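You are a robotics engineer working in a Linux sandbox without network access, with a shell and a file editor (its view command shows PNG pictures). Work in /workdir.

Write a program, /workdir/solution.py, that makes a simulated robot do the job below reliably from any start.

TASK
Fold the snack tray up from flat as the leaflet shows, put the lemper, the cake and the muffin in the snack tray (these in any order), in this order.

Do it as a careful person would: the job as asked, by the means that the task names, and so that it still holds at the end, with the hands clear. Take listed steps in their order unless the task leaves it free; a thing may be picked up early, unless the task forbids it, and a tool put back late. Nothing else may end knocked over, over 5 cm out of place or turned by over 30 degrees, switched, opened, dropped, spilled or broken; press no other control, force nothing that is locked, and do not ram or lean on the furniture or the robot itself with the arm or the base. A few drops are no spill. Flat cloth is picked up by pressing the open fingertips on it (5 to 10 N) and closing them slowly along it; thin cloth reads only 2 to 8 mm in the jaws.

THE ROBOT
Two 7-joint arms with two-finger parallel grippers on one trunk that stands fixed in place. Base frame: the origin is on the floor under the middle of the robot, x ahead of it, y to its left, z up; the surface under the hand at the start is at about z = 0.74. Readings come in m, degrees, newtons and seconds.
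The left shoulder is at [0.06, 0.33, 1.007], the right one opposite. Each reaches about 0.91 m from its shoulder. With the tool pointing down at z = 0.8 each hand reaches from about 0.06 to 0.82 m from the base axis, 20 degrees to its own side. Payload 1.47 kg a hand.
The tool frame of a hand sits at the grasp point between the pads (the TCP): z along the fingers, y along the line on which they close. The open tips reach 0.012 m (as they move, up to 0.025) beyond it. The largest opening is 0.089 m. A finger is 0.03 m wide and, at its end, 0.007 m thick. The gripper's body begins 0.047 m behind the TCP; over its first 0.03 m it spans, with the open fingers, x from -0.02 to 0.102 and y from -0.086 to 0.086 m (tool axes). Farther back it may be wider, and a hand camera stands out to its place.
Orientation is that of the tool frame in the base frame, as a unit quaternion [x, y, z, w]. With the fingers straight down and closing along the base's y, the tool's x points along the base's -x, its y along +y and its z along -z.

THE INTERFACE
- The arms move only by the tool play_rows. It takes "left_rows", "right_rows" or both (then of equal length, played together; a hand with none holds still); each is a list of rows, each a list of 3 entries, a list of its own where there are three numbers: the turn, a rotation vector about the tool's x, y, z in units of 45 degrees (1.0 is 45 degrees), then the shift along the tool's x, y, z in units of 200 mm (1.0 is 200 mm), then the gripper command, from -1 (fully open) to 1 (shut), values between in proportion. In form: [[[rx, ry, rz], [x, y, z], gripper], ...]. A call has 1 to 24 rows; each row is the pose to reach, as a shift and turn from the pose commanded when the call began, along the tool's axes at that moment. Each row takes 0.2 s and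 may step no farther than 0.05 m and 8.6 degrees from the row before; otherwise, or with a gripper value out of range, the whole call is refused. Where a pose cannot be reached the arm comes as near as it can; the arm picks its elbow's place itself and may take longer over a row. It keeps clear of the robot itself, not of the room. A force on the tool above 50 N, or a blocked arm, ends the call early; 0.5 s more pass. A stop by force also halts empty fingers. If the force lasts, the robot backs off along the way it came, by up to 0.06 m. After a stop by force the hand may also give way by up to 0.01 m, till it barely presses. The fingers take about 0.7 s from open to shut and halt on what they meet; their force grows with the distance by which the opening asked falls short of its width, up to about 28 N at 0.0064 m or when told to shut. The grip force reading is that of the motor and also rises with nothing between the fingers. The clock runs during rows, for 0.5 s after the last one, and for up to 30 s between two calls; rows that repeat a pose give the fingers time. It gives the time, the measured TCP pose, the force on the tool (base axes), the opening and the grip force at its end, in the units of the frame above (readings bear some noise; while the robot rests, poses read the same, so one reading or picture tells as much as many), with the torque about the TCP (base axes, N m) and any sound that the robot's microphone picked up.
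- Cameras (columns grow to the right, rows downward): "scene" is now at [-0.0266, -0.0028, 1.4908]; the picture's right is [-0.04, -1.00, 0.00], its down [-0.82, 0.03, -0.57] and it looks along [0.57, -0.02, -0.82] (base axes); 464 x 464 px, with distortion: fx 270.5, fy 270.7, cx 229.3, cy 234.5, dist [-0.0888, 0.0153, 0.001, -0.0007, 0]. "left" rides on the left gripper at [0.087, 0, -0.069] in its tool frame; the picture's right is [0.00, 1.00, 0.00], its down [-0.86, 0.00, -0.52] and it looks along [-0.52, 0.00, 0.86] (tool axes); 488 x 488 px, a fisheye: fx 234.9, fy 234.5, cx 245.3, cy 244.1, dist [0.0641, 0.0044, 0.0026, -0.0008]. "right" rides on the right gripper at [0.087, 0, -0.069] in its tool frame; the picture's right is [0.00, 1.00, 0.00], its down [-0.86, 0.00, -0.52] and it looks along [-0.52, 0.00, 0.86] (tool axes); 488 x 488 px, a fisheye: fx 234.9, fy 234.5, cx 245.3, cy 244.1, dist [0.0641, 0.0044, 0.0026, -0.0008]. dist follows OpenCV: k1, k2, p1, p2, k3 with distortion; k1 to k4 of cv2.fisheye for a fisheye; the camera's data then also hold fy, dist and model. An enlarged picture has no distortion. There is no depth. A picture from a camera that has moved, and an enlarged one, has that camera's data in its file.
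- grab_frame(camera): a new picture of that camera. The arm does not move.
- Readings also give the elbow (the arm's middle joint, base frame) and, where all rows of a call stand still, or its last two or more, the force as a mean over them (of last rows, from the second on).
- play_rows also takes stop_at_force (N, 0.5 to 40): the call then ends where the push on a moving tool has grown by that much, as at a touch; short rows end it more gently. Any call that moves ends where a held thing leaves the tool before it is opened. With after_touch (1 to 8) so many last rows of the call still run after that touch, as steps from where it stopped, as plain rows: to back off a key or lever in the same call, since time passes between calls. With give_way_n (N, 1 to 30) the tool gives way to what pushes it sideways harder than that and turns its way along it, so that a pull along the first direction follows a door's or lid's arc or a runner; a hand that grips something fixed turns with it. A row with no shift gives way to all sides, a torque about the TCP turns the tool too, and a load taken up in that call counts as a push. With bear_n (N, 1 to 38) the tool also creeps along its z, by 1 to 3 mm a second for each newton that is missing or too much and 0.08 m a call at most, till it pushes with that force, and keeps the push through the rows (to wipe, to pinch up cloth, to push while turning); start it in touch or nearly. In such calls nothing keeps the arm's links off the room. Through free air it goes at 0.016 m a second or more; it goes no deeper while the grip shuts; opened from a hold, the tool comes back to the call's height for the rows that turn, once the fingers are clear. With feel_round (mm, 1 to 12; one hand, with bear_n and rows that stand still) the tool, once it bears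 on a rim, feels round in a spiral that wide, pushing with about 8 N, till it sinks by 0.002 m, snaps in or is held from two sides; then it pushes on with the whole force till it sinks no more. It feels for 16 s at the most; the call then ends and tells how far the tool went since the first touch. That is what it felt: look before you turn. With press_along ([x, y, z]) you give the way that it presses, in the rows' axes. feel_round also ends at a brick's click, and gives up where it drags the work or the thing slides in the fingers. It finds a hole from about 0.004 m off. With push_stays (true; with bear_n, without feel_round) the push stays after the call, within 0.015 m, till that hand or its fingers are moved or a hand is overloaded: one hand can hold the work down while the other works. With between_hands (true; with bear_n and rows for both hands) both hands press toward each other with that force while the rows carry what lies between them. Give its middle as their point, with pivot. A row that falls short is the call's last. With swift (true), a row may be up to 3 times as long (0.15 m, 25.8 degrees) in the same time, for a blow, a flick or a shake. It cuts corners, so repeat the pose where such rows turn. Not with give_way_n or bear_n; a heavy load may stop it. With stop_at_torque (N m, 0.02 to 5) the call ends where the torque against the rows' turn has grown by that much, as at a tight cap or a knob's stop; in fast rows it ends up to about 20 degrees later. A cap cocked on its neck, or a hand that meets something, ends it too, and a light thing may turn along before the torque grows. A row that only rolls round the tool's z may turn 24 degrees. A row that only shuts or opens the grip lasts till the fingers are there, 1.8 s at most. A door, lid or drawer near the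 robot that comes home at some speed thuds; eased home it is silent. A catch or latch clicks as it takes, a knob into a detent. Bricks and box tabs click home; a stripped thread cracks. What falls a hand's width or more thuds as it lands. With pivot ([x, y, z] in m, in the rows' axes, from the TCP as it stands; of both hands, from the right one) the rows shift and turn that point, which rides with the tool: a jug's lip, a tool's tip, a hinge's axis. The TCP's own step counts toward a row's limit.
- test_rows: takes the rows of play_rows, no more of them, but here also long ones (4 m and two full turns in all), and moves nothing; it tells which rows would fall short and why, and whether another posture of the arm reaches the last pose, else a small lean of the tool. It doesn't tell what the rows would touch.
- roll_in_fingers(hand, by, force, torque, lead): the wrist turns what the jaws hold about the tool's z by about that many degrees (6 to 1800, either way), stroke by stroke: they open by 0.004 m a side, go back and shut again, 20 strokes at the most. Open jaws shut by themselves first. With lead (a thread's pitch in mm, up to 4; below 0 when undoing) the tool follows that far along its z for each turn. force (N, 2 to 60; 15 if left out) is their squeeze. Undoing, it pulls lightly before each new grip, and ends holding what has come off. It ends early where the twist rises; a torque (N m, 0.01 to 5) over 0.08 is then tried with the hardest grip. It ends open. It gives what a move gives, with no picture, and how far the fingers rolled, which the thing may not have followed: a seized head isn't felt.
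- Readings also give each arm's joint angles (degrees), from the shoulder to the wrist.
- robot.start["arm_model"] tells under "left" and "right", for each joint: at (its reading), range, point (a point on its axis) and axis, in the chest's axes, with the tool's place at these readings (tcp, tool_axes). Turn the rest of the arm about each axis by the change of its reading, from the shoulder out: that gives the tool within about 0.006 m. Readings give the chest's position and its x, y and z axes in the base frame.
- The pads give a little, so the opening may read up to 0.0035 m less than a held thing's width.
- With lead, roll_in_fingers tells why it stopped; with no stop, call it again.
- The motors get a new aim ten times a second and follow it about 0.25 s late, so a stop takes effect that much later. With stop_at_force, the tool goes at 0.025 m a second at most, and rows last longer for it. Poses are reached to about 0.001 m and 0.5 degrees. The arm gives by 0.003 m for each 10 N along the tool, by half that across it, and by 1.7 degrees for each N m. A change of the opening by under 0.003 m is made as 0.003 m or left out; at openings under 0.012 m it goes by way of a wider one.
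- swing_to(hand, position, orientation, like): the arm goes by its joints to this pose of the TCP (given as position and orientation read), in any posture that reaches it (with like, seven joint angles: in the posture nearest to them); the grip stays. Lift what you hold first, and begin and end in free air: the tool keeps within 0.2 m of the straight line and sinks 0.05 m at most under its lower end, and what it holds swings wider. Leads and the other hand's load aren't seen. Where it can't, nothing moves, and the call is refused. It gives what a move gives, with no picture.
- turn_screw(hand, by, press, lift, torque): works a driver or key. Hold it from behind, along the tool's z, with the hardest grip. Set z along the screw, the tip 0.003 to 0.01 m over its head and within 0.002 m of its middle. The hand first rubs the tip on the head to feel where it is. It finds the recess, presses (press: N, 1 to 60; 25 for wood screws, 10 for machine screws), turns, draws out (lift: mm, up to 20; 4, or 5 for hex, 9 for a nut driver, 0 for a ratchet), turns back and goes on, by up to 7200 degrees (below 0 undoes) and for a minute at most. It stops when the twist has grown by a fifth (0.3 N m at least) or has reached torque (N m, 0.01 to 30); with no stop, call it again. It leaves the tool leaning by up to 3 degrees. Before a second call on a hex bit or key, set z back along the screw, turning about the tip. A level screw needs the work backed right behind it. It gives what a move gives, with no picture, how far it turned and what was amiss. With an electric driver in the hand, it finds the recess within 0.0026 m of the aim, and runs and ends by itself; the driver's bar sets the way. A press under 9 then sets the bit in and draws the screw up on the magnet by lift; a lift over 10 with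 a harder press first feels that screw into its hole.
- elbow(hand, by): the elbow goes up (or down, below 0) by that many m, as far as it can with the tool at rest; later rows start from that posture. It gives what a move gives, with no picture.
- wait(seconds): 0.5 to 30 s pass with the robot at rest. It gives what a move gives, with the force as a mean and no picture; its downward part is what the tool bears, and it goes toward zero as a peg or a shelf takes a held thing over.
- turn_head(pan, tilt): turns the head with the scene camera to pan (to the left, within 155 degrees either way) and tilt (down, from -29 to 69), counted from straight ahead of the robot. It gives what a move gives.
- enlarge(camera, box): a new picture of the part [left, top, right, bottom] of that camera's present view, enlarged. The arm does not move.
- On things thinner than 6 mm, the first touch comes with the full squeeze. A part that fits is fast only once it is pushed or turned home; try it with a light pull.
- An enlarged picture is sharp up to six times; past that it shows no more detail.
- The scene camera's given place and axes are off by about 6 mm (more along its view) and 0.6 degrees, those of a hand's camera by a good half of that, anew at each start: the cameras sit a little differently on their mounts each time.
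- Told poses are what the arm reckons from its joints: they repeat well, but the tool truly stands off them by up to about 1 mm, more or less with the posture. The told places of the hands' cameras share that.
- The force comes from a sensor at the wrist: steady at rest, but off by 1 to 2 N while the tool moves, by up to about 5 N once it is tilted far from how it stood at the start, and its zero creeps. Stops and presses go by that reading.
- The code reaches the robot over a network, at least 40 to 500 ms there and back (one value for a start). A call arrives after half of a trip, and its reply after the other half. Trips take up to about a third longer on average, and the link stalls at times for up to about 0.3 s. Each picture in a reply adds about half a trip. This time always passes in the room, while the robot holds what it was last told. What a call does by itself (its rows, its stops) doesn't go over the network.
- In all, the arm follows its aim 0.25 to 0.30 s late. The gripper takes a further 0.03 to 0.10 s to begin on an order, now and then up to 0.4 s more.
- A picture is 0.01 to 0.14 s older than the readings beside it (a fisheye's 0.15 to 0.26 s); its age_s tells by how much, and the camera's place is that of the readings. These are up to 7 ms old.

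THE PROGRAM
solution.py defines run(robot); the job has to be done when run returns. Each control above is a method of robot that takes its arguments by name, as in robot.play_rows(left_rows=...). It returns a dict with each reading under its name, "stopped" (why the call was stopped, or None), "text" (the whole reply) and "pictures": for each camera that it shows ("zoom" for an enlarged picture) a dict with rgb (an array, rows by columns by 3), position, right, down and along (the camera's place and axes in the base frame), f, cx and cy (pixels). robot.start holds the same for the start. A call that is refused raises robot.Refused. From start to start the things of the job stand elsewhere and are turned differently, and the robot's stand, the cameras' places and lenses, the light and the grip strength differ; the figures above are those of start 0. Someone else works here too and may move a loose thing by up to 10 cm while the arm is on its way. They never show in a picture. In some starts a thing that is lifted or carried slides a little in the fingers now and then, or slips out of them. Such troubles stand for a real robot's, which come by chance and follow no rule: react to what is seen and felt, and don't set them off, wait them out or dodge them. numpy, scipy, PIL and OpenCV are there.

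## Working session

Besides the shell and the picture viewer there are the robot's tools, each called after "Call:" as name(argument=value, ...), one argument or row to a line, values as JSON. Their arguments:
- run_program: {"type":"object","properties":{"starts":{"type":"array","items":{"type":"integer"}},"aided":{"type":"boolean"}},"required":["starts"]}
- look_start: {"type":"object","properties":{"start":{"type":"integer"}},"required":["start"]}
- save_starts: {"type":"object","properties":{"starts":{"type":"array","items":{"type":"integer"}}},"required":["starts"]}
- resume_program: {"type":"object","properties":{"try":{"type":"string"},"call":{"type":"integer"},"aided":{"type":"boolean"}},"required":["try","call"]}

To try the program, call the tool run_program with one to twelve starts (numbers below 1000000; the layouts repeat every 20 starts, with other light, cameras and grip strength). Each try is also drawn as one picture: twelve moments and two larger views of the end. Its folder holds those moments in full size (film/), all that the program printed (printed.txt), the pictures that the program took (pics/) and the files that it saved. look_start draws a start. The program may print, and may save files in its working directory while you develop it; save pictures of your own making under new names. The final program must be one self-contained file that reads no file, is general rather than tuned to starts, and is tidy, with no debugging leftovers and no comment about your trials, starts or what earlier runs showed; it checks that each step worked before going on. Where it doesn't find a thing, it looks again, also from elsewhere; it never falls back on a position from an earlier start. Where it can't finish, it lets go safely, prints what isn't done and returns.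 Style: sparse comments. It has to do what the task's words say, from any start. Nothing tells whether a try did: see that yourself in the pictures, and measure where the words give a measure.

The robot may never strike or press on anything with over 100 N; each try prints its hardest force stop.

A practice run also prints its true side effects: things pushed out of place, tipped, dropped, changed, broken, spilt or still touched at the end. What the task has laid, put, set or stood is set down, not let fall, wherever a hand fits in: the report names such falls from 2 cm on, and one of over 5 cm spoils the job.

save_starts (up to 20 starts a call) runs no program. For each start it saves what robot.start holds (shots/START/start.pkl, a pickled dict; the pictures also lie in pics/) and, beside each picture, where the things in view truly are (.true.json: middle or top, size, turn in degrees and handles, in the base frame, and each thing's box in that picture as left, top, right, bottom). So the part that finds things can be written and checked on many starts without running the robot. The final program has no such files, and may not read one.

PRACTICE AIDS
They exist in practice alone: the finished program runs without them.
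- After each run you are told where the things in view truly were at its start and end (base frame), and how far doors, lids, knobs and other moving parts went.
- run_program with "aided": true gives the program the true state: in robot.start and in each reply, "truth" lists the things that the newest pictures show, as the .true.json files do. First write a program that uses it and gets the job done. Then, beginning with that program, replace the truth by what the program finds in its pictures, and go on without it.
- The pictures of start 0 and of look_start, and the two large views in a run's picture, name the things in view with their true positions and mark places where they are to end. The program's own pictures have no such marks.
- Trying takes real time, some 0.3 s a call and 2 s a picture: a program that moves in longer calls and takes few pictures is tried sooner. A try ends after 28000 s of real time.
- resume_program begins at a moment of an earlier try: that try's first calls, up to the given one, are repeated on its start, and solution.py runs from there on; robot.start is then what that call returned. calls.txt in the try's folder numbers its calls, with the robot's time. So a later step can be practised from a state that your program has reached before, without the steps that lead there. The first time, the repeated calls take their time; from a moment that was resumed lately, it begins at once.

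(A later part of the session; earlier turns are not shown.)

Call:
run_program(
  starts=[8,19,11,12,13,15,16,17,18],
  aided=true,
)

```text
start 8: the program ran to its end; ended at 714 s after 392 calls; force stops 0; side effects: none; picture: runs/061_start8/film.png
truly, at the start (base frame, m): snack tray middle [0.387, 0.126, 0.741], turned -123.0 degrees; lemper middle [0.397, -0.174, 0.766], turned -23.0 degrees; snack tray inside top [0.39, 0.124, 0.743], turned -123.0 degrees; cake middle [0.47, -0.202, 0.765], turned -108.0 degrees; muffin middle [0.542, -0.229, 0.767], turned -111.0 degrees; snack tray back wall middle [0.455, 0.083, 0.741], turned to -0.0 degrees (shut 90.0, open 0.0); snack tray left back ear middle [0.518, 0.184, 0.741], turned to 0.0 degrees (shut 90.0, open 0.0); snack tray left outer wall middle [0.452, 0.229, 0.741], turned to 0.0 degrees (shut 90.0, open 0.0); snack tray left wall top middle [0.467, 0.253, 0.741], turned to -0.0 degrees (shut 90.0, open 0.0); snack tray front wall middle [0.319, 0.17, 0.741], turned to -0.0 degrees (shut 90.0, open 0.0); cake board middle [0.47, -0.202, 0.744], turned -111.0 degrees; snack tray right back ear middle [0.389, -0.017, 0.741], turned to -0.0 degrees (shut 90.0, open 0.0); snack tray left inner wall middle [0.482, 0.275, 0.741], turned to -0.0 degrees (shut 90.0, open 0.0); snack tray left front ear middle [0.384, 0.27, 0.741], turned to -0.0 degrees (shut 90.0, open 0.0); snack tray right outer wall middle [0.321, 0.023, 0.741], turned to 0.0 degrees (shut 90.0, open 0.0); tray leaflet middle [0.674, 0.27, 0.873], turned -109.0 degrees
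truly, at the end (base frame, m): snack tray middle [0.395, 0.096, 0.741], turned -88.0 degrees; lemper middle [0.393, 0.141, 0.76], turned 2.0 degrees; snack tray inside top [0.399, 0.096, 0.743], turned -88.0 degrees; cake middle [0.392, 0.086, 0.759], turned -178.0 degrees; muffin middle [0.396, 0.044, 0.761], turned -79.0 degrees; cake board middle [0.47, -0.202, 0.744], turned -111.0 degrees; snack tray left wall top middle [0.391, 0.191, 0.79], turned to 88.8 degrees (shut 90.0, open 0.0); snack tray right wall top middle [0.398, 0.001, 0.79], turned to 83.7 degrees (shut 90.0, open 0.0); snack tray left outer wall middle [0.391, 0.195, 0.766], turned to 89.4 degrees (shut 90.0, open 0.0); snack tray right outer wall middle [0.399, -0.002, 0.766], turned to 89.4 degrees (shut 90.0, open 0.0); snack tray left inner wall middle [0.391, 0.187, 0.766], turned to 90.4 degrees (shut 90.0, open 0.0); snack tray right inner wall middle [0.398, 0.005, 0.767], turned to 95.4 degrees (shut 90.0, open 0.0); snack tray front wall middle [0.338, 0.094, 0.766], turned to 89.4 degrees (shut 90.0, open 0.0); snack tray back wall middle [0.452, 0.098, 0.766], turned to 89.4 degrees (shut 90.0, open 0.0); tray leaflet middle [0.674, 0.27, 0.873], turned -109.0 degrees; sieve disc middle [0.545, -0.435, 0.75], turned -90.0 degrees
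truly, parts that move: snack tray back wall turns from 90 (shut) to 0 (open) degrees: -0 at the start, -0 to 161.2 on the way, 89.4 at the end; snack tray left back ear turns from 90 (shut) to 0 (open) degrees: 0 at the start, -78.9 to 156.1 on the way, 89.5 at the end; snack tray left outer wall turns from 90 (shut) to 0 (open) degrees: 0 at the start, 0 to 89.8 on the way, 89.4 at the end; snack tray left wall top turns from 90 (shut) to 0 (open) degrees: -0 at the start, -0 to 98.6 on the way, 88.8 at the end; snack tray front wall turns from 90 (shut) to 0 (open) degrees: -0 at the start, -0 to 161.4 on the way, 89.4 at the end; snack tray right back ear turns from 90 (shut) to 0 (open) degrees: -0 at the start, -78.9 to 155.7 on the way, 89.5 at the end; snack tray left inner wall turns from 90 (shut) to 0 (open) degrees: -0 at the start, -0 to 101.6 on the way, 90.4 at the end; snack tray left front ear turns from 90 (shut) to 0 (open) degrees: -0 at the start, -78.9 to 156.8 on the way, 89.5 at the end
The tray is folded and the snacks are in it.

start 19: the program ran to its end; ended at 811 s after 431 calls; force stops 0; side effects: none; picture: runs/061_start19/film.png
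truly, at the start (base frame, m): snack tray middle [0.466, 0.257, 0.741], turned -61.0 degrees; lemper middle [0.403, -0.128, 0.766], turned 59.0 degrees; snack tray inside top [0.469, 0.259, 0.743], turned -61.0 degrees; cake middle [0.442, -0.061, 0.765], turned -26.0 degrees; muffin middle [0.48, 0.006, 0.767], turned -29.0 degrees; cake board middle [0.442, -0.061, 0.744], turned -29.0 degrees; snack tray front wall middle [0.395, 0.218, 0.741], turned to -0.0 degrees (shut 90.0, open 0.0); snack tray left front ear middle [0.338, 0.323, 0.741], turned to -0.0 degrees (shut 90.0, open 0.0); snack tray left outer wall middle [0.406, 0.364, 0.741], turned to 0.0 degrees (shut 90.0, open 0.0); snack tray right front ear middle [0.455, 0.114, 0.741], turned to 0.0 degrees (shut 90.0, open 0.0); snack tray back wall middle [0.536, 0.297, 0.741], turned to -0.0 degrees (shut 90.0, open 0.0); snack tray right outer wall middle [0.525, 0.15, 0.741], turned to 0.0 degrees (shut 90.0, open 0.0); snack tray left wall top middle [0.393, 0.388, 0.741], turned to -0.0 degrees (shut 90.0, open 0.0); snack tray right wall top middle [0.539, 0.126, 0.741], turned to -0.0 degrees (shut 90.0, open 0.0); snack tray left inner wall middle [0.38, 0.412, 0.741], turned to -0.0 degrees (shut 90.0, open 0.0); sieve disc middle [0.645, -0.285, 0.75], turned -90.0 degrees
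truly, at the end (base frame, m): snack tray middle [0.387, 0.198, 0.741], turned -78.0 degrees; lemper middle [0.379, 0.243, 0.76], turned -168.0 degrees; snack tray inside top [0.391, 0.199, 0.743], turned -78.0 degrees; cake middle [0.387, 0.188, 0.759], turned 12.0 degrees; muffin middle [0.4, 0.147, 0.761], turned -17.0 degrees; cake board middle [0.442, -0.061, 0.744], turned -29.0 degrees; snack tray right wall top middle [0.407, 0.105, 0.79], turned to 83.6 degrees (shut 90.0, open 0.0); snack tray left wall top middle [0.368, 0.291, 0.79], turned to 87.1 degrees (shut 90.0, open 0.0); snack tray right outer wall middle [0.408, 0.101, 0.766], turned to 89.4 degrees (shut 90.0, open 0.0); snack tray left back ear middle [0.399, 0.297, 0.764], turned to 89.5 degrees (shut 90.0, open 0.0); snack tray right inner wall middle [0.406, 0.108, 0.767], turned to 95.5 degrees (shut 90.0, open 0.0); snack tray left inner wall middle [0.368, 0.287, 0.766], turned to 92.1 degrees (shut 90.0, open 0.0); snack tray left front ear middle [0.336, 0.284, 0.764], turned to 89.5 degrees (shut 90.0, open 0.0); snack tray front wall middle [0.332, 0.186, 0.766], turned to 89.5 degrees (shut 90.0, open 0.0); snack tray back wall middle [0.443, 0.209, 0.766], turned to 89.5 degrees (shut 90.0, open 0.0); sieve disc middle [0.645, -0.285, 0.75], turned -90.0 degrees
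truly, parts that move: snack tray front wall turns from 90 (shut) to 0 (open) degrees: -0 at the start, -0 to 161.4 on the way, 89.5 at the end; snack tray left front ear turns from 90 (shut) to 0 (open) degrees: -0 at the start, -78.9 to 156.4 on the way, 89.5 at the end; snack tray left outer wall turns from 90 (shut) to 0 (open) degrees: 0 at the start, 0 to 90.5 on the way, 89.4 at the end; snack tray right front ear turns from 90 (shut) to 0 (open) degrees: 0 at the start, -78.9 to 157.8 on the way, 89.5 at the end; snack tray back wall turns from 90 (shut) to 0 (open) degrees: -0 at the start, -0 to 161.2 on the way, 89.5 at the end; snack tray right outer wall turns from 90 (shut) to 0 (open) degrees: 0 at the start, 0 to 89.9 on the way, 89.4 at the end; snack tray left wall top turns from 90 (shut) to 0 (open) degrees: -0 at the start, -0 to 99.3 on the way, 87.1 at the end; snack tray right wall top turns from 90 (shut) to 0 (open) degrees: -0 at the start, -0 to 94.3 on the way, 83.6 at the end
The tray is folded and the snacks are in it.

start 11: the program ran to its end; ended at 749 s after 394 calls; force stops 0; side effects: none; picture: runs/061_start11/film.png
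truly, at the start (base frame, m): snack tray middle [0.48, 0.211, 0.741], turned 33.0 degrees; lemper middle [0.585, -0.124, 0.766], turned -64.0 degrees; snack tray inside top [0.478, 0.215, 0.743], turned 33.0 degrees; cake middle [0.622, -0.193, 0.765], turned -149.0 degrees; muffin middle [0.658, -0.261, 0.767], turned -152.0 degrees; snack tray left outer wall middle [0.377, 0.145, 0.741], turned to 0.0 degrees (shut 90.0, open 0.0); snack tray left front ear middle [0.423, 0.08, 0.741], turned to -0.0 degrees (shut 90.0, open 0.0); snack tray left wall top middle [0.354, 0.13, 0.741], turned to -0.0 degrees (shut 90.0, open 0.0); snack tray front wall middle [0.524, 0.144, 0.741], turned to -0.0 degrees (shut 90.0, open 0.0); snack tray left inner wall middle [0.332, 0.115, 0.741], turned to -0.0 degrees (shut 90.0, open 0.0); snack tray left back ear middle [0.337, 0.213, 0.741], turned to 0.0 degrees (shut 90.0, open 0.0); snack tray back wall middle [0.436, 0.279, 0.741], turned to -0.0 degrees (shut 90.0, open 0.0); snack tray right outer wall middle [0.583, 0.278, 0.741], turned to 0.0 degrees (shut 90.0, open 0.0); snack tray right front ear middle [0.623, 0.21, 0.741], turned to 0.0 degrees (shut 90.0, open 0.0); cake board middle [0.622, -0.193, 0.744], turned -152.0 degrees; snack tray right back ear middle [0.537, 0.343, 0.741], turned to -0.0 degrees (shut 90.0, open 0.0)
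truly, at the end (base frame, m): snack tray middle [0.434, 0.169, 0.741], turned 96.0 degrees; lemper middle [0.43, 0.214, 0.76], turned 6.0 degrees; snack tray inside top [0.43, 0.168, 0.743], turned 96.0 degrees; cake middle [0.433, 0.159, 0.759], turned -174.0 degrees; muffin middle [0.439, 0.116, 0.761], turned -101.0 degrees; snack tray right wall top middle [0.424, 0.263, 0.79], turned to 85.2 degrees (shut 90.0, open 0.0); snack tray left wall top middle [0.444, 0.074, 0.79], turned to 82.2 degrees (shut 90.0, open 0.0); snack tray right outer wall middle [0.424, 0.267, 0.766], turned to 89.4 degrees (shut 90.0, open 0.0); snack tray left back ear middle [0.412, 0.071, 0.764], turned to 89.5 degrees (shut 90.0, open 0.0); snack tray right inner wall middle [0.424, 0.259, 0.767], turned to 93.9 degrees (shut 90.0, open 0.0); snack tray left outer wall middle [0.444, 0.071, 0.766], turned to 89.4 degrees (shut 90.0, open 0.0); snack tray left inner wall middle [0.443, 0.078, 0.767], turned to 96.8 degrees (shut 90.0, open 0.0); snack tray back wall middle [0.377, 0.163, 0.766], turned to 89.4 degrees (shut 90.0, open 0.0); cake board middle [0.622, -0.193, 0.744], turned -152.0 degrees; snack tray front wall middle [0.49, 0.174, 0.766], turned to 89.4 degrees (shut 90.0, open 0.0); tray leaflet middle [0.79, 0.359, 0.873], turned -87.0 degrees
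truly, parts that move: snack tray left outer wall turns from 90 (shut) to 0 (open) degrees: 0 at the start, 0 to 90.5 on the way, 89.4 at the end; snack tray left front ear turns from 90 (shut) to 0 (open) degrees: -0 at the start, -78.9 to 160.6 on the way, 89.5 at the end; snack tray left wall top turns from 90 (shut) to 0 (open) degrees: -0 at the start, -0 to 92.6 on the way, 82.2 at the end; snack tray front wall turns from 90 (shut) to 0 (open) degrees: -0 at the start, -0 to 161.2 on the way, 89.4 at the end; snack tray left inner wall turns from 90 (shut) to 0 (open) degrees: -0 at the start, -0 to 109.8 on the way, 96.8 at the end; snack tray left back ear turns from 90 (shut) to 0 (open) degrees: 0 at the start, -78.9 to 153.9 on the way, 89.5 at the end; snack tray back wall turns from 90 (shut) to 0 (open) degrees: -0 at the start, -0 to 161.6 on the way, 89.4 at the end; snack tray right outer wall turns from 90 (shut) to 0 (open) degrees: 0 at the start, 0 to 90 on the way, 89.4 at the end
The tray is folded and the snacks are in it.

start 12: the program ran to its end; ended at 782 s after 393 calls; force stops 0; side effects: none; picture: runs/061_start12/film.png
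truly, at the start (base frame, m): snack tray middle [0.372, 0.129, 0.741], turned -141.0 degrees; lemper middle [0.348, -0.107, 0.766], turned -53.0 degrees; snack tray inside top [0.374, 0.126, 0.743], turned -141.0 degrees; cake middle [0.397, -0.167, 0.765], turned -138.0 degrees; muffin middle [0.446, -0.227, 0.767], turned -141.0 degrees; snack tray left outer wall middle [0.466, 0.207, 0.741], turned to 0.0 degrees (shut 90.0, open 0.0); snack tray left wall top middle [0.487, 0.224, 0.741], turned to -0.0 degrees (shut 90.0, open 0.0); cake board middle [0.397, -0.167, 0.744], turned -141.0 degrees; snack tray left back ear middle [0.514, 0.144, 0.741], turned to 0.0 degrees (shut 90.0, open 0.0); snack tray left front ear middle [0.413, 0.266, 0.741], turned to -0.0 degrees (shut 90.0, open 0.0); snack tray left inner wall middle [0.508, 0.241, 0.741], turned to -0.0 degrees (shut 90.0, open 0.0); snack tray back wall middle [0.423, 0.067, 0.741], turned to -0.0 degrees (shut 90.0, open 0.0); snack tray front wall middle [0.32, 0.191, 0.741], turned to -0.0 degrees (shut 90.0, open 0.0); sieve disc middle [0.545, -0.385, 0.75], turned -90.0 degrees; snack tray right outer wall middle [0.277, 0.051, 0.741], turned to 0.0 degrees (shut 90.0, open 0.0); snack tray right back ear middle [0.33, -0.008, 0.741], turned to -0.0 degrees (shut 90.0, open 0.0)
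truly, at the end (base frame, m): snack tray middle [0.414, 0.183, 0.741], turned -81.0 degrees; lemper middle [0.406, 0.228, 0.76], turned 9.0 degrees; snack tray inside top [0.418, 0.184, 0.743], turned -81.0 degrees; cake middle [0.414, 0.173, 0.759], turned -171.0 degrees; muffin middle [0.421, 0.132, 0.761], turned -102.0 degrees; cake board middle [0.397, -0.167, 0.744], turned -141.0 degrees; snack tray left wall top middle [0.399, 0.277, 0.79], turned to 84.7 degrees (shut 90.0, open 0.0); snack tray right wall top middle [0.429, 0.089, 0.79], turned to 82.9 degrees (shut 90.0, open 0.0); snack tray right outer wall middle [0.429, 0.086, 0.766], turned to 89.4 degrees (shut 90.0, open 0.0); snack tray left back ear middle [0.431, 0.282, 0.764], turned to 89.5 degrees (shut 90.0, open 0.0); snack tray left inner wall middle [0.4, 0.273, 0.767], turned to 94.4 degrees (shut 90.0, open 0.0); snack tray right inner wall middle [0.428, 0.093, 0.767], turned to 96.2 degrees (shut 90.0, open 0.0); snack tray left front ear middle [0.367, 0.272, 0.764], turned to 89.5 degrees (shut 90.0, open 0.0); snack tray front wall middle [0.358, 0.174, 0.766], turned to 89.4 degrees (shut 90.0, open 0.0); snack tray back wall middle [0.47, 0.192, 0.766], turned to 89.4 degrees (shut 90.0, open 0.0); tray leaflet middle [0.695, 0.339, 0.873], turned -85.0 degrees
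truly, parts that move: snack tray left outer wall turns from 90 (shut) to 0 (open) degrees: 0 at the start, 0 to 90.2 on the way, 89.4 at the end; snack tray left wall top turns from 90 (shut) to 0 (open) degrees: -0 at the start, -0 to 98.6 on the way, 84.7 at the end; snack tray left back ear turns from 90 (shut) to 0 (open) degrees: 0 at the start, -78.9 to 157.4 on the way, 89.5 at the end; snack tray left front ear turns from 90 (shut) to 0 (open) degrees: -0 at the start, -78.9 to 157.3 on the way, 89.5 at the end; snack tray left inner wall turns from 90 (shut) to 0 (open) degrees: -0 at the start, -0 to 101.8 on the way, 94.4 at the end; snack tray back wall turns from 90 (shut) to 0 (open) degrees: -0 at the start, -0 to 161.2 on the way, 89.4 at the end; snack tray front wall turns from 90 (shut) to 0 (open) degrees: -0 at the start, -0 to 161.5 on the way, 89.4 at the end; snack tray right outer wall turns from 90 (shut) to 0 (open) degrees: 0 at the start, 0 to 90.5 on the way, 89.4 at the end
The tray is folded and the snacks are in it.

start 13: the program ran to its end; ended at 686 s after 362 calls; force stops 0; side effects: none; picture: runs/061_start13/film.png
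truly, at the start (base frame, m): snack tray middle [0.474, 0.124, 0.741], turned -105.0 degrees; lemper middle [0.638, -0.244, 0.766], turned 146.0 degrees; snack tray inside top [0.478, 0.123, 0.743], turned -105.0 degrees; cake middle [0.572, -0.202, 0.765], turned 61.0 degrees; muffin middle [0.507, -0.161, 0.767], turned 58.0 degrees; snack tray front wall middle [0.396, 0.145, 0.741], turned to -0.0 degrees (shut 90.0, open 0.0); snack tray left front ear middle [0.428, 0.26, 0.741], turned to -0.0 degrees (shut 90.0, open 0.0); snack tray left outer wall middle [0.505, 0.243, 0.741], turned to 0.0 degrees (shut 90.0, open 0.0); snack tray back wall middle [0.552, 0.104, 0.741], turned to -0.0 degrees (shut 90.0, open 0.0); snack tray left wall top middle [0.512, 0.269, 0.741], turned to -0.0 degrees (shut 90.0, open 0.0); snack tray right front ear middle [0.367, 0.029, 0.741], turned to 0.0 degrees (shut 90.0, open 0.0); snack tray right outer wall middle [0.443, 0.006, 0.741], turned to 0.0 degrees (shut 90.0, open 0.0); snack tray left back ear middle [0.581, 0.22, 0.741], turned to 0.0 degrees (shut 90.0, open 0.0); snack tray left inner wall middle [0.519, 0.295, 0.741], turned to -0.0 degrees (shut 90.0, open 0.0); snack tray right wall top middle [0.436, -0.021, 0.741], turned to -0.0 degrees (shut 90.0, open 0.0); snack tray right back ear middle [0.521, -0.011, 0.741], turned to -0.0 degrees (shut 90.0, open 0.0)
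truly, at the end (base frame, m): snack tray middle [0.453, 0.169, 0.741], turned -85.0 degrees; lemper middle [0.45, 0.212, 0.76], turned -175.0 degrees; snack tray inside top [0.457, 0.169, 0.743], turned -85.0 degrees; cake middle [0.452, 0.159, 0.759], turned 5.0 degrees; muffin middle [0.459, 0.114, 0.761], turned 94.0 degrees; snack tray left wall top middle [0.445, 0.264, 0.79], turned to 83.7 degrees (shut 90.0, open 0.0); snack tray right wall top middle [0.46, 0.074, 0.79], turned to 82.2 degrees (shut 90.0, open 0.0); snack tray right front ear middle [0.428, 0.071, 0.765], turned to 89.5 degrees (shut 90.0, open 0.0); snack tray left outer wall middle [0.444, 0.267, 0.766], turned to 89.4 degrees (shut 90.0, open 0.0); snack tray left inner wall middle [0.445, 0.26, 0.767], turned to 95.4 degrees (shut 90.0, open 0.0); snack tray right outer wall middle [0.461, 0.071, 0.766], turned to 89.4 degrees (shut 90.0, open 0.0); snack tray right inner wall middle [0.46, 0.078, 0.767], turned to 96.9 degrees (shut 90.0, open 0.0); cake board middle [0.572, -0.202, 0.744], turned 58.0 degrees; snack tray front wall middle [0.396, 0.164, 0.766], turned to 89.4 degrees (shut 90.0, open 0.0); snack tray back wall middle [0.509, 0.173, 0.766], turned to 89.4 degrees (shut 90.0, open 0.0); tray leaflet middle [0.745, 0.269, 0.873], turned -76.0 degrees
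truly, parts that move: snack tray front wall turns from 90 (shut) to 0 (open) degrees: -0 at the start, -0 to 161.5 on the way, 89.4 at the end; snack tray left front ear turns from 90 (shut) to 0 (open) degrees: -0 at the start, -78.9 to 156.4 on the way, 89.5 at the end; snack tray left outer wall turns from 90 (shut) to 0 (open) degrees: 0 at the start, 0 to 89.9 on the way, 89.4 at the end; snack tray back wall turns from 90 (shut) to 0 (open) degrees: -0 at the start, -0 to 161.2 on the way, 89.4 at the end; snack tray left wall top turns from 90 (shut) to 0 (open) degrees: -0 at the start, -0 to 98.7 on the way, 83.7 at the end; snack tray right front ear turns from 90 (shut) to 0 (open) degrees: 0 at the start, -78.9 to 156.9 on the way, 89.5 at the end; snack tray right outer wall turns from 90 (shut) to 0 (open) degrees: 0 at the start, 0 to 90.5 on the way, 89.4 at the end; snack tray left back ear turns from 90 (shut) to 0 (open) degrees: 0 at the start, -78.9 to 157.1 on the way, 89.5 at the end
The tray is folded and the snacks are in it.

start 15: the program ran to its end; ended at 721 s after 388 calls; force stops 0; side effects: none; picture: runs/061_start15/film.png
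truly, at the start (base frame, m): snack tray middle [0.466, 0.274, 0.741], turned -85.0 degrees; lemper middle [0.485, -0.25, 0.766], turned 87.0 degrees; snack tray inside top [0.47, 0.274, 0.743], turned -85.0 degrees; cake middle [0.487, -0.172, 0.765], turned 2.0 degrees; muffin middle [0.489, -0.095, 0.767], turned -1.0 degrees; cake board middle [0.487, -0.172, 0.744], turned -1.0 degrees; snack tray front wall middle [0.386, 0.267, 0.741], turned to -0.0 degrees (shut 90.0, open 0.0); snack tray right outer wall middle [0.476, 0.152, 0.741], turned to 0.0 degrees (shut 90.0, open 0.0); snack tray right front ear middle [0.397, 0.148, 0.741], turned to 0.0 degrees (shut 90.0, open 0.0); snack tray back wall middle [0.546, 0.281, 0.741], turned to -0.0 degrees (shut 90.0, open 0.0); snack tray right wall top middle [0.479, 0.124, 0.741], turned to -0.0 degrees (shut 90.0, open 0.0); snack tray right back ear middle [0.555, 0.161, 0.741], turned to -0.0 degrees (shut 90.0, open 0.0); snack tray right inner wall middle [0.481, 0.098, 0.741], turned to -0.0 degrees (shut 90.0, open 0.0); snack tray left outer wall middle [0.456, 0.396, 0.741], turned to 0.0 degrees (shut 90.0, open 0.0); snack tray left front ear middle [0.377, 0.386, 0.741], turned to -0.0 degrees (shut 90.0, open 0.0); snack tray left wall top middle [0.453, 0.423, 0.741], turned to -0.0 degrees (shut 90.0, open 0.0)
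truly, at the end (base frame, m): snack tray middle [0.436, 0.167, 0.741], turned -84.0 degrees; lemper middle [0.433, 0.21, 0.76], turned -174.0 degrees; snack tray inside top [0.44, 0.167, 0.743], turned -84.0 degrees; cake middle [0.435, 0.158, 0.759], turned 6.0 degrees; muffin middle [0.442, 0.114, 0.761], turned 19.0 degrees; cake board middle [0.487, -0.172, 0.744], turned -1.0 degrees; snack tray left wall top middle [0.426, 0.261, 0.79], turned to 83.3 degrees (shut 90.0, open 0.0); snack tray right wall top middle [0.446, 0.072, 0.79], turned to 80.5 degrees (shut 90.0, open 0.0); snack tray left outer wall middle [0.426, 0.265, 0.766], turned to 89.4 degrees (shut 90.0, open 0.0); snack tray right front ear middle [0.414, 0.069, 0.765], turned to 89.5 degrees (shut 90.0, open 0.0); snack tray left inner wall middle [0.426, 0.258, 0.767], turned to 95.8 degrees (shut 90.0, open 0.0); snack tray right outer wall middle [0.446, 0.069, 0.766], turned to 89.5 degrees (shut 90.0, open 0.0); snack tray right inner wall middle [0.446, 0.076, 0.767], turned to 98.6 degrees (shut 90.0, open 0.0); snack tray front wall middle [0.38, 0.161, 0.766], turned to 89.4 degrees (shut 90.0, open 0.0); snack tray back wall middle [0.492, 0.173, 0.766], turned to 89.4 degrees (shut 90.0, open 0.0); sieve disc middle [0.545, -0.385, 0.75], turned -90.0 degrees
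truly, parts that move: snack tray front wall turns from 90 (shut) to 0 (open) degrees: -0 at the start, -0 to 161.6 on the way, 89.4 at the end; snack tray right outer wall turns from 90 (shut) to 0 (open) degrees: 0 at the start, 0 to 90.6 on the way, 89.5 at the end; snack tray right front ear turns from 90 (shut) to 0 (open) degrees: 0 at the start, -78.9 to 157.3 on the way, 89.5 at the end; snack tray back wall turns from 90 (shut) to 0 (open) degrees: -0 at the start, -0 to 161.2 on the way, 89.4 at the end; snack tray right wall top turns from 90 (shut) to 0 (open) degrees: -0 at the start, -0 to 90.8 on the way, 80.5 at the end; snack tray right back ear turns from 90 (shut) to 0 (open) degrees: -0 at the start, -78.9 to 155.5 on the way, 89.5 at the end; snack tray right inner wall turns from 90 (shut) to 0 (open) degrees: -0 at the start, -0 to 109.9 on the way, 98.6 at the end; snack tray left outer wall turns from 90 (shut) to 0 (open) degrees: 0 at the start, 0 to 90.5 on the way, 89.4 at the end
The tray is folded and the snacks are in it.

start 16: the program ran to its end; ended at 883 s after 390 calls; force stops 0; side effects: none; picture: runs/061_start16/film.png
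truly, at the start (base frame, m): snack tray middle [0.464, 0.262, 0.741], turned 85.0 degrees; lemper middle [0.616, -0.05, 0.766], turned -142.0 degrees; snack tray inside top [0.46, 0.262, 0.743], turned 85.0 degrees; cake middle [0.556, -0.1, 0.765], turned 133.0 degrees; muffin middle [0.497, -0.15, 0.767], turned 130.0 degrees; cake board middle [0.556, -0.1, 0.744], turned 130.0 degrees; snack tray back wall middle [0.384, 0.269, 0.741], turned to -0.0 degrees (shut 90.0, open 0.0); snack tray left back ear middle [0.374, 0.15, 0.741], turned to 0.0 degrees (shut 90.0, open 0.0); snack tray left outer wall middle [0.453, 0.14, 0.741], turned to 0.0 degrees (shut 90.0, open 0.0); snack tray left wall top middle [0.45, 0.112, 0.741], turned to -0.0 degrees (shut 90.0, open 0.0); snack tray left inner wall middle [0.448, 0.086, 0.741], turned to -0.0 degrees (shut 90.0, open 0.0); snack tray front wall middle [0.544, 0.254, 0.741], turned to -0.0 degrees (shut 90.0, open 0.0); snack tray left front ear middle [0.532, 0.136, 0.741], turned to -0.0 degrees (shut 90.0, open 0.0); snack tray right back ear middle [0.396, 0.388, 0.741], turned to -0.0 degrees (shut 90.0, open 0.0); snack tray right outer wall middle [0.475, 0.384, 0.741], turned to 0.0 degrees (shut 90.0, open 0.0); snack tray right wall top middle [0.478, 0.411, 0.741], turned to -0.0 degrees (shut 90.0, open 0.0)
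truly, at the end (base frame, m): snack tray middle [0.427, 0.17, 0.741], turned 96.0 degrees; lemper middle [0.423, 0.214, 0.76], turned 6.0 degrees; snack tray inside top [0.423, 0.17, 0.743], turned 96.0 degrees; cake middle [0.427, 0.161, 0.759], turned -174.0 degrees; muffin middle [0.433, 0.118, 0.761], turned 166.0 degrees; snack tray right wall top middle [0.418, 0.265, 0.79], turned to 86.0 degrees (shut 90.0, open 0.0); snack tray left wall top middle [0.436, 0.075, 0.79], turned to 86.9 degrees (shut 90.0, open 0.0); snack tray right outer wall middle [0.418, 0.268, 0.766], turned to 89.4 degrees (shut 90.0, open 0.0); snack tray left back ear middle [0.404, 0.072, 0.764], turned to 89.5 degrees (shut 90.0, open 0.0); snack tray right inner wall middle [0.418, 0.261, 0.766], turned to 93.2 degrees (shut 90.0, open 0.0); snack tray left outer wall middle [0.437, 0.072, 0.766], turned to 89.4 degrees (shut 90.0, open 0.0); snack tray left inner wall middle [0.436, 0.079, 0.766], turned to 92.2 degrees (shut 90.0, open 0.0); cake board middle [0.556, -0.1, 0.744], turned 130.0 degrees; snack tray back wall middle [0.371, 0.164, 0.766], turned to 89.4 degrees (shut 90.0, open 0.0); snack tray front wall middle [0.484, 0.175, 0.766], turned to 89.4 degrees (shut 90.0, open 0.0); sieve disc middle [0.595, -0.285, 0.75], turned -90.0 degrees
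truly, parts that move: snack tray back wall turns from 90 (shut) to 0 (open) degrees: -0 at the start, -0 to 161.5 on the way, 89.4 at the end; snack tray left back ear turns from 90 (shut) to 0 (open) degrees: 0 at the start, -78.9 to 158.9 on the way, 89.5 at the end; snack tray left outer wall turns from 90 (shut) to 0 (open) degrees: 0 at the start, 0 to 90.4 on the way, 89.4 at the end; snack tray left wall top turns from 90 (shut) to 0 (open) degrees: -0 at the start, -0 to 98.6 on the way, 86.9 at the end; snack tray left inner wall turns from 90 (shut) to 0 (open) degrees: -0 at the start, -0 to 109.6 on the way, 92.2 at the end; snack tray front wall turns from 90 (shut) to 0 (open) degrees: -0 at the start, -0 to 161.1 on the way, 89.4 at the end; snack tray left front ear turns from 90 (shut) to 0 (open) degrees: -0 at the start, -78.9 to 159 on the way, 89.5 at the end; snack tray right back ear turns from 90 (shut) to 0 (open) degrees: -0 at the start, -78.9 to 160.1 on the way, 89.5 at the end
The tray is folded and the snacks are in it.

start 17: the program ran to its end; ended at 710 s after 364 calls; force stops 0; side effects: none; picture: runs/061_start17/film.png
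truly, at the start (base frame, m): snack tray middle [0.389, 0.193, 0.741], turned 106.0 degrees; lemper middle [0.484, -0.169, 0.766], turned -119.0 degrees; snack tray inside top [0.385, 0.192, 0.743], turned 106.0 degrees; cake middle [0.448, -0.238, 0.765], turned 156.0 degrees; muffin middle [0.413, -0.306, 0.767], turned 153.0 degrees; cake board middle [0.448, -0.238, 0.744], turned 153.0 degrees; snack tray left outer wall middle [0.424, 0.076, 0.741], turned to 0.0 degrees (shut 90.0, open 0.0); snack tray left front ear middle [0.499, 0.101, 0.741], turned to -0.0 degrees (shut 90.0, open 0.0); snack tray front wall middle [0.467, 0.216, 0.741], turned to -0.0 degrees (shut 90.0, open 0.0); snack tray left wall top middle [0.431, 0.05, 0.741], turned to -0.0 degrees (shut 90.0, open 0.0); snack tray left inner wall middle [0.439, 0.024, 0.741], turned to -0.0 degrees (shut 90.0, open 0.0); snack tray left back ear middle [0.347, 0.057, 0.741], turned to 0.0 degrees (shut 90.0, open 0.0); snack tray back wall middle [0.312, 0.171, 0.741], turned to -0.0 degrees (shut 90.0, open 0.0); snack tray right front ear middle [0.432, 0.33, 0.741], turned to 0.0 degrees (shut 90.0, open 0.0); snack tray right outer wall middle [0.355, 0.311, 0.741], turned to 0.0 degrees (shut 90.0, open 0.0); tray leaflet middle [0.714, 0.234, 0.873], turned -96.0 degrees
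truly, at the end (base frame, m): snack tray middle [0.425, 0.178, 0.741], turned 96.0 degrees; lemper middle [0.42, 0.222, 0.76], turned 6.0 degrees; snack tray inside top [0.421, 0.177, 0.743], turned 96.0 degrees; cake middle [0.424, 0.169, 0.759], turned -174.0 degrees; muffin middle [0.431, 0.124, 0.761], turned -157.0 degrees; snack tray right wall top middle [0.415, 0.272, 0.79], turned to 82.8 degrees (shut 90.0, open 0.0); snack tray left wall top middle [0.435, 0.083, 0.79], turned to 82.3 degrees (shut 90.0, open 0.0); snack tray left back ear middle [0.403, 0.08, 0.765], turned to 89.5 degrees (shut 90.0, open 0.0); snack tray right outer wall middle [0.414, 0.276, 0.766], turned to 89.4 degrees (shut 90.0, open 0.0); cake board middle [0.448, -0.238, 0.744], turned 153.0 degrees; snack tray left outer wall middle [0.435, 0.08, 0.766], turned to 89.4 degrees (shut 90.0, open 0.0); snack tray right inner wall middle [0.415, 0.269, 0.767], turned to 96.3 degrees (shut 90.0, open 0.0); snack tray left inner wall middle [0.434, 0.087, 0.767], turned to 96.8 degrees (shut 90.0, open 0.0); snack tray back wall middle [0.368, 0.172, 0.766], turned to 89.4 degrees (shut 90.0, open 0.0); snack tray front wall middle [0.481, 0.184, 0.766], turned to 89.4 degrees (shut 90.0, open 0.0); tray leaflet middle [0.714, 0.234, 0.873], turned -96.0 degrees
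truly, parts that move: snack tray left outer wall turns from 90 (shut) to 0 (open) degrees: 0 at the start, 0 to 89.9 on the way, 89.4 at the end; snack tray left front ear turns from 90 (shut) to 0 (open) degrees: -0 at the start, -78.9 to 158.8 on the way, 89.5 at the end; snack tray front wall turns from 90 (shut) to 0 (open) degrees: -0 at the start, -0 to 161.1 on the way, 89.4 at the end; snack tray left wall top turns from 90 (shut) to 0 (open) degrees: -0 at the start, -0 to 96 on the way, 82.3 at the end; snack tray left inner wall turns from 90 (shut) to 0 (open) degrees: -0 at the start, -0 to 103.8 on the way, 96.8 at the end; snack tray left back ear turns from 90 (shut) to 0 (open) degrees: 0 at the start, -78.9 to 157.4 on the way, 89.5 at the end; snack tray back wall turns from 90 (shut) to 0 (open) degrees: -0 at the start, -0 to 161.5 on the way, 89.4 at the end; snack tray right front ear turns from 90 (shut) to 0 (open) degrees: 0 at the start, -78.9 to 155.7 on the way, 89.5 at the end
The tray is folded and the snacks are in it.

start 18: the program ran to its end; ended at 767 s after 418 calls; force stops 2, the hardest at 50 N; side effects: none; picture: runs/061_start18/film.png
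truly, at the start (base frame, m): snack tray middle [0.427, 0.116, 0.741], turned 94.0 degrees; lemper middle [0.517, -0.145, 0.766], turned -60.0 degrees; snack tray inside top [0.423, 0.115, 0.743], turned 94.0 degrees; cake middle [0.558, -0.211, 0.765], turned -145.0 degrees; muffin middle [0.599, -0.276, 0.767], turned -148.0 degrees; snack tray front wall middle [0.507, 0.121, 0.741], turned to -0.0 degrees (shut 90.0, open 0.0); snack tray back wall middle [0.347, 0.11, 0.741], turned to -0.0 degrees (shut 90.0, open 0.0); snack tray right outer wall middle [0.418, 0.238, 0.741], turned to 0.0 degrees (shut 90.0, open 0.0); snack tray right front ear middle [0.498, 0.24, 0.741], turned to 0.0 degrees (shut 90.0, open 0.0); snack tray right wall top middle [0.416, 0.265, 0.741], turned to -0.0 degrees (shut 90.0, open 0.0); snack tray right back ear middle [0.339, 0.229, 0.741], turned to -0.0 degrees (shut 90.0, open 0.0); snack tray left outer wall middle [0.436, -0.007, 0.741], turned to 0.0 degrees (shut 90.0, open 0.0); snack tray left front ear middle [0.514, 0.002, 0.741], turned to -0.0 degrees (shut 90.0, open 0.0); snack tray right inner wall middle [0.414, 0.292, 0.741], turned to -0.0 degrees (shut 90.0, open 0.0); snack tray left back ear middle [0.356, -0.009, 0.741], turned to 0.0 degrees (shut 90.0, open 0.0); snack tray left wall top middle [0.438, -0.034, 0.741], turned to -0.0 degrees (shut 90.0, open 0.0)
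truly, at the end (base frame, m): snack tray middle [0.43, 0.13, 0.741], turned 94.0 degrees; lemper middle [0.427, 0.176, 0.76], turned 4.0 degrees; snack tray inside top [0.426, 0.13, 0.743], turned 94.0 degrees; cake middle [0.43, 0.12, 0.759], turned -176.0 degrees; muffin middle [0.433, 0.077, 0.761], turned -99.0 degrees; snack tray right wall top middle [0.423, 0.225, 0.79], turned to 82.3 degrees (shut 90.0, open 0.0); snack tray left wall top middle [0.437, 0.035, 0.79], turned to 81.4 degrees (shut 90.0, open 0.0); snack tray right outer wall middle [0.423, 0.229, 0.766], turned to 89.4 degrees (shut 90.0, open 0.0); snack tray left outer wall middle [0.437, 0.032, 0.766], turned to 89.4 degrees (shut 90.0, open 0.0); snack tray right inner wall middle [0.424, 0.222, 0.767], turned to 96.8 degrees (shut 90.0, open 0.0); snack tray left inner wall middle [0.437, 0.039, 0.767], turned to 97.6 degrees (shut 90.0, open 0.0); snack tray left front ear middle [0.469, 0.038, 0.765], turned to 89.5 degrees (shut 90.0, open 0.0); cake board middle [0.558, -0.211, 0.744], turned -148.0 degrees; snack tray back wall middle [0.374, 0.126, 0.766], turned to 89.4 degrees (shut 90.0, open 0.0); snack tray front wall middle [0.487, 0.134, 0.766], turned to 89.4 degrees (shut 90.0, open 0.0); tray leaflet middle [0.723, 0.221, 0.873], turned -103.0 degrees
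truly, parts that move: snack tray front wall turns from 90 (shut) to 0 (open) degrees: -0 at the start, -0 to 161.2 on the way, 89.4 at the end; snack tray back wall turns from 90 (shut) to 0 (open) degrees: -0 at the start, -0 to 161.5 on the way, 89.4 at the end; snack tray right outer wall turns from 90 (shut) to 0 (open) degrees: 0 at the start, 0 to 90.5 on the way, 89.4 at the end; snack tray right front ear turns from 90 (shut) to 0 (open) degrees: 0 at the start, -78.9 to 156.7 on the way, 89.5 at the end; snack tray right wall top turns from 90 (shut) to 0 (open) degrees: -0 at the start, -0 to 98.9 on the way, 82.3 at the end; snack tray right back ear turns from 90 (shut) to 0 (open) degrees: -0 at the start, -78.9 to 157.3 on the way, 89.5 at the end; snack tray left outer wall turns from 90 (shut) to 0 (open) degrees: 0 at the start, 0 to 90.3 on the way, 89.4 at the end; snack tray left front ear turns from 90 (shut) to 0 (open) degrees: -0 at the start, -78.9 to 154.1 on the way, 89.5 at the end
Trouble with the near wall: stopped in row 11 (left hand): the force on the tool passed its limit at 50 N (the readings are from after the stop); the commanded pose is now the measured one.
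Trouble with the near wall: stopped in row 6 (left hand): the force on the tool passed its limit at 50 N (the readings are from after the stop); the commanded pose is now the measured one.
The tray is folded and the snacks are in it.
```

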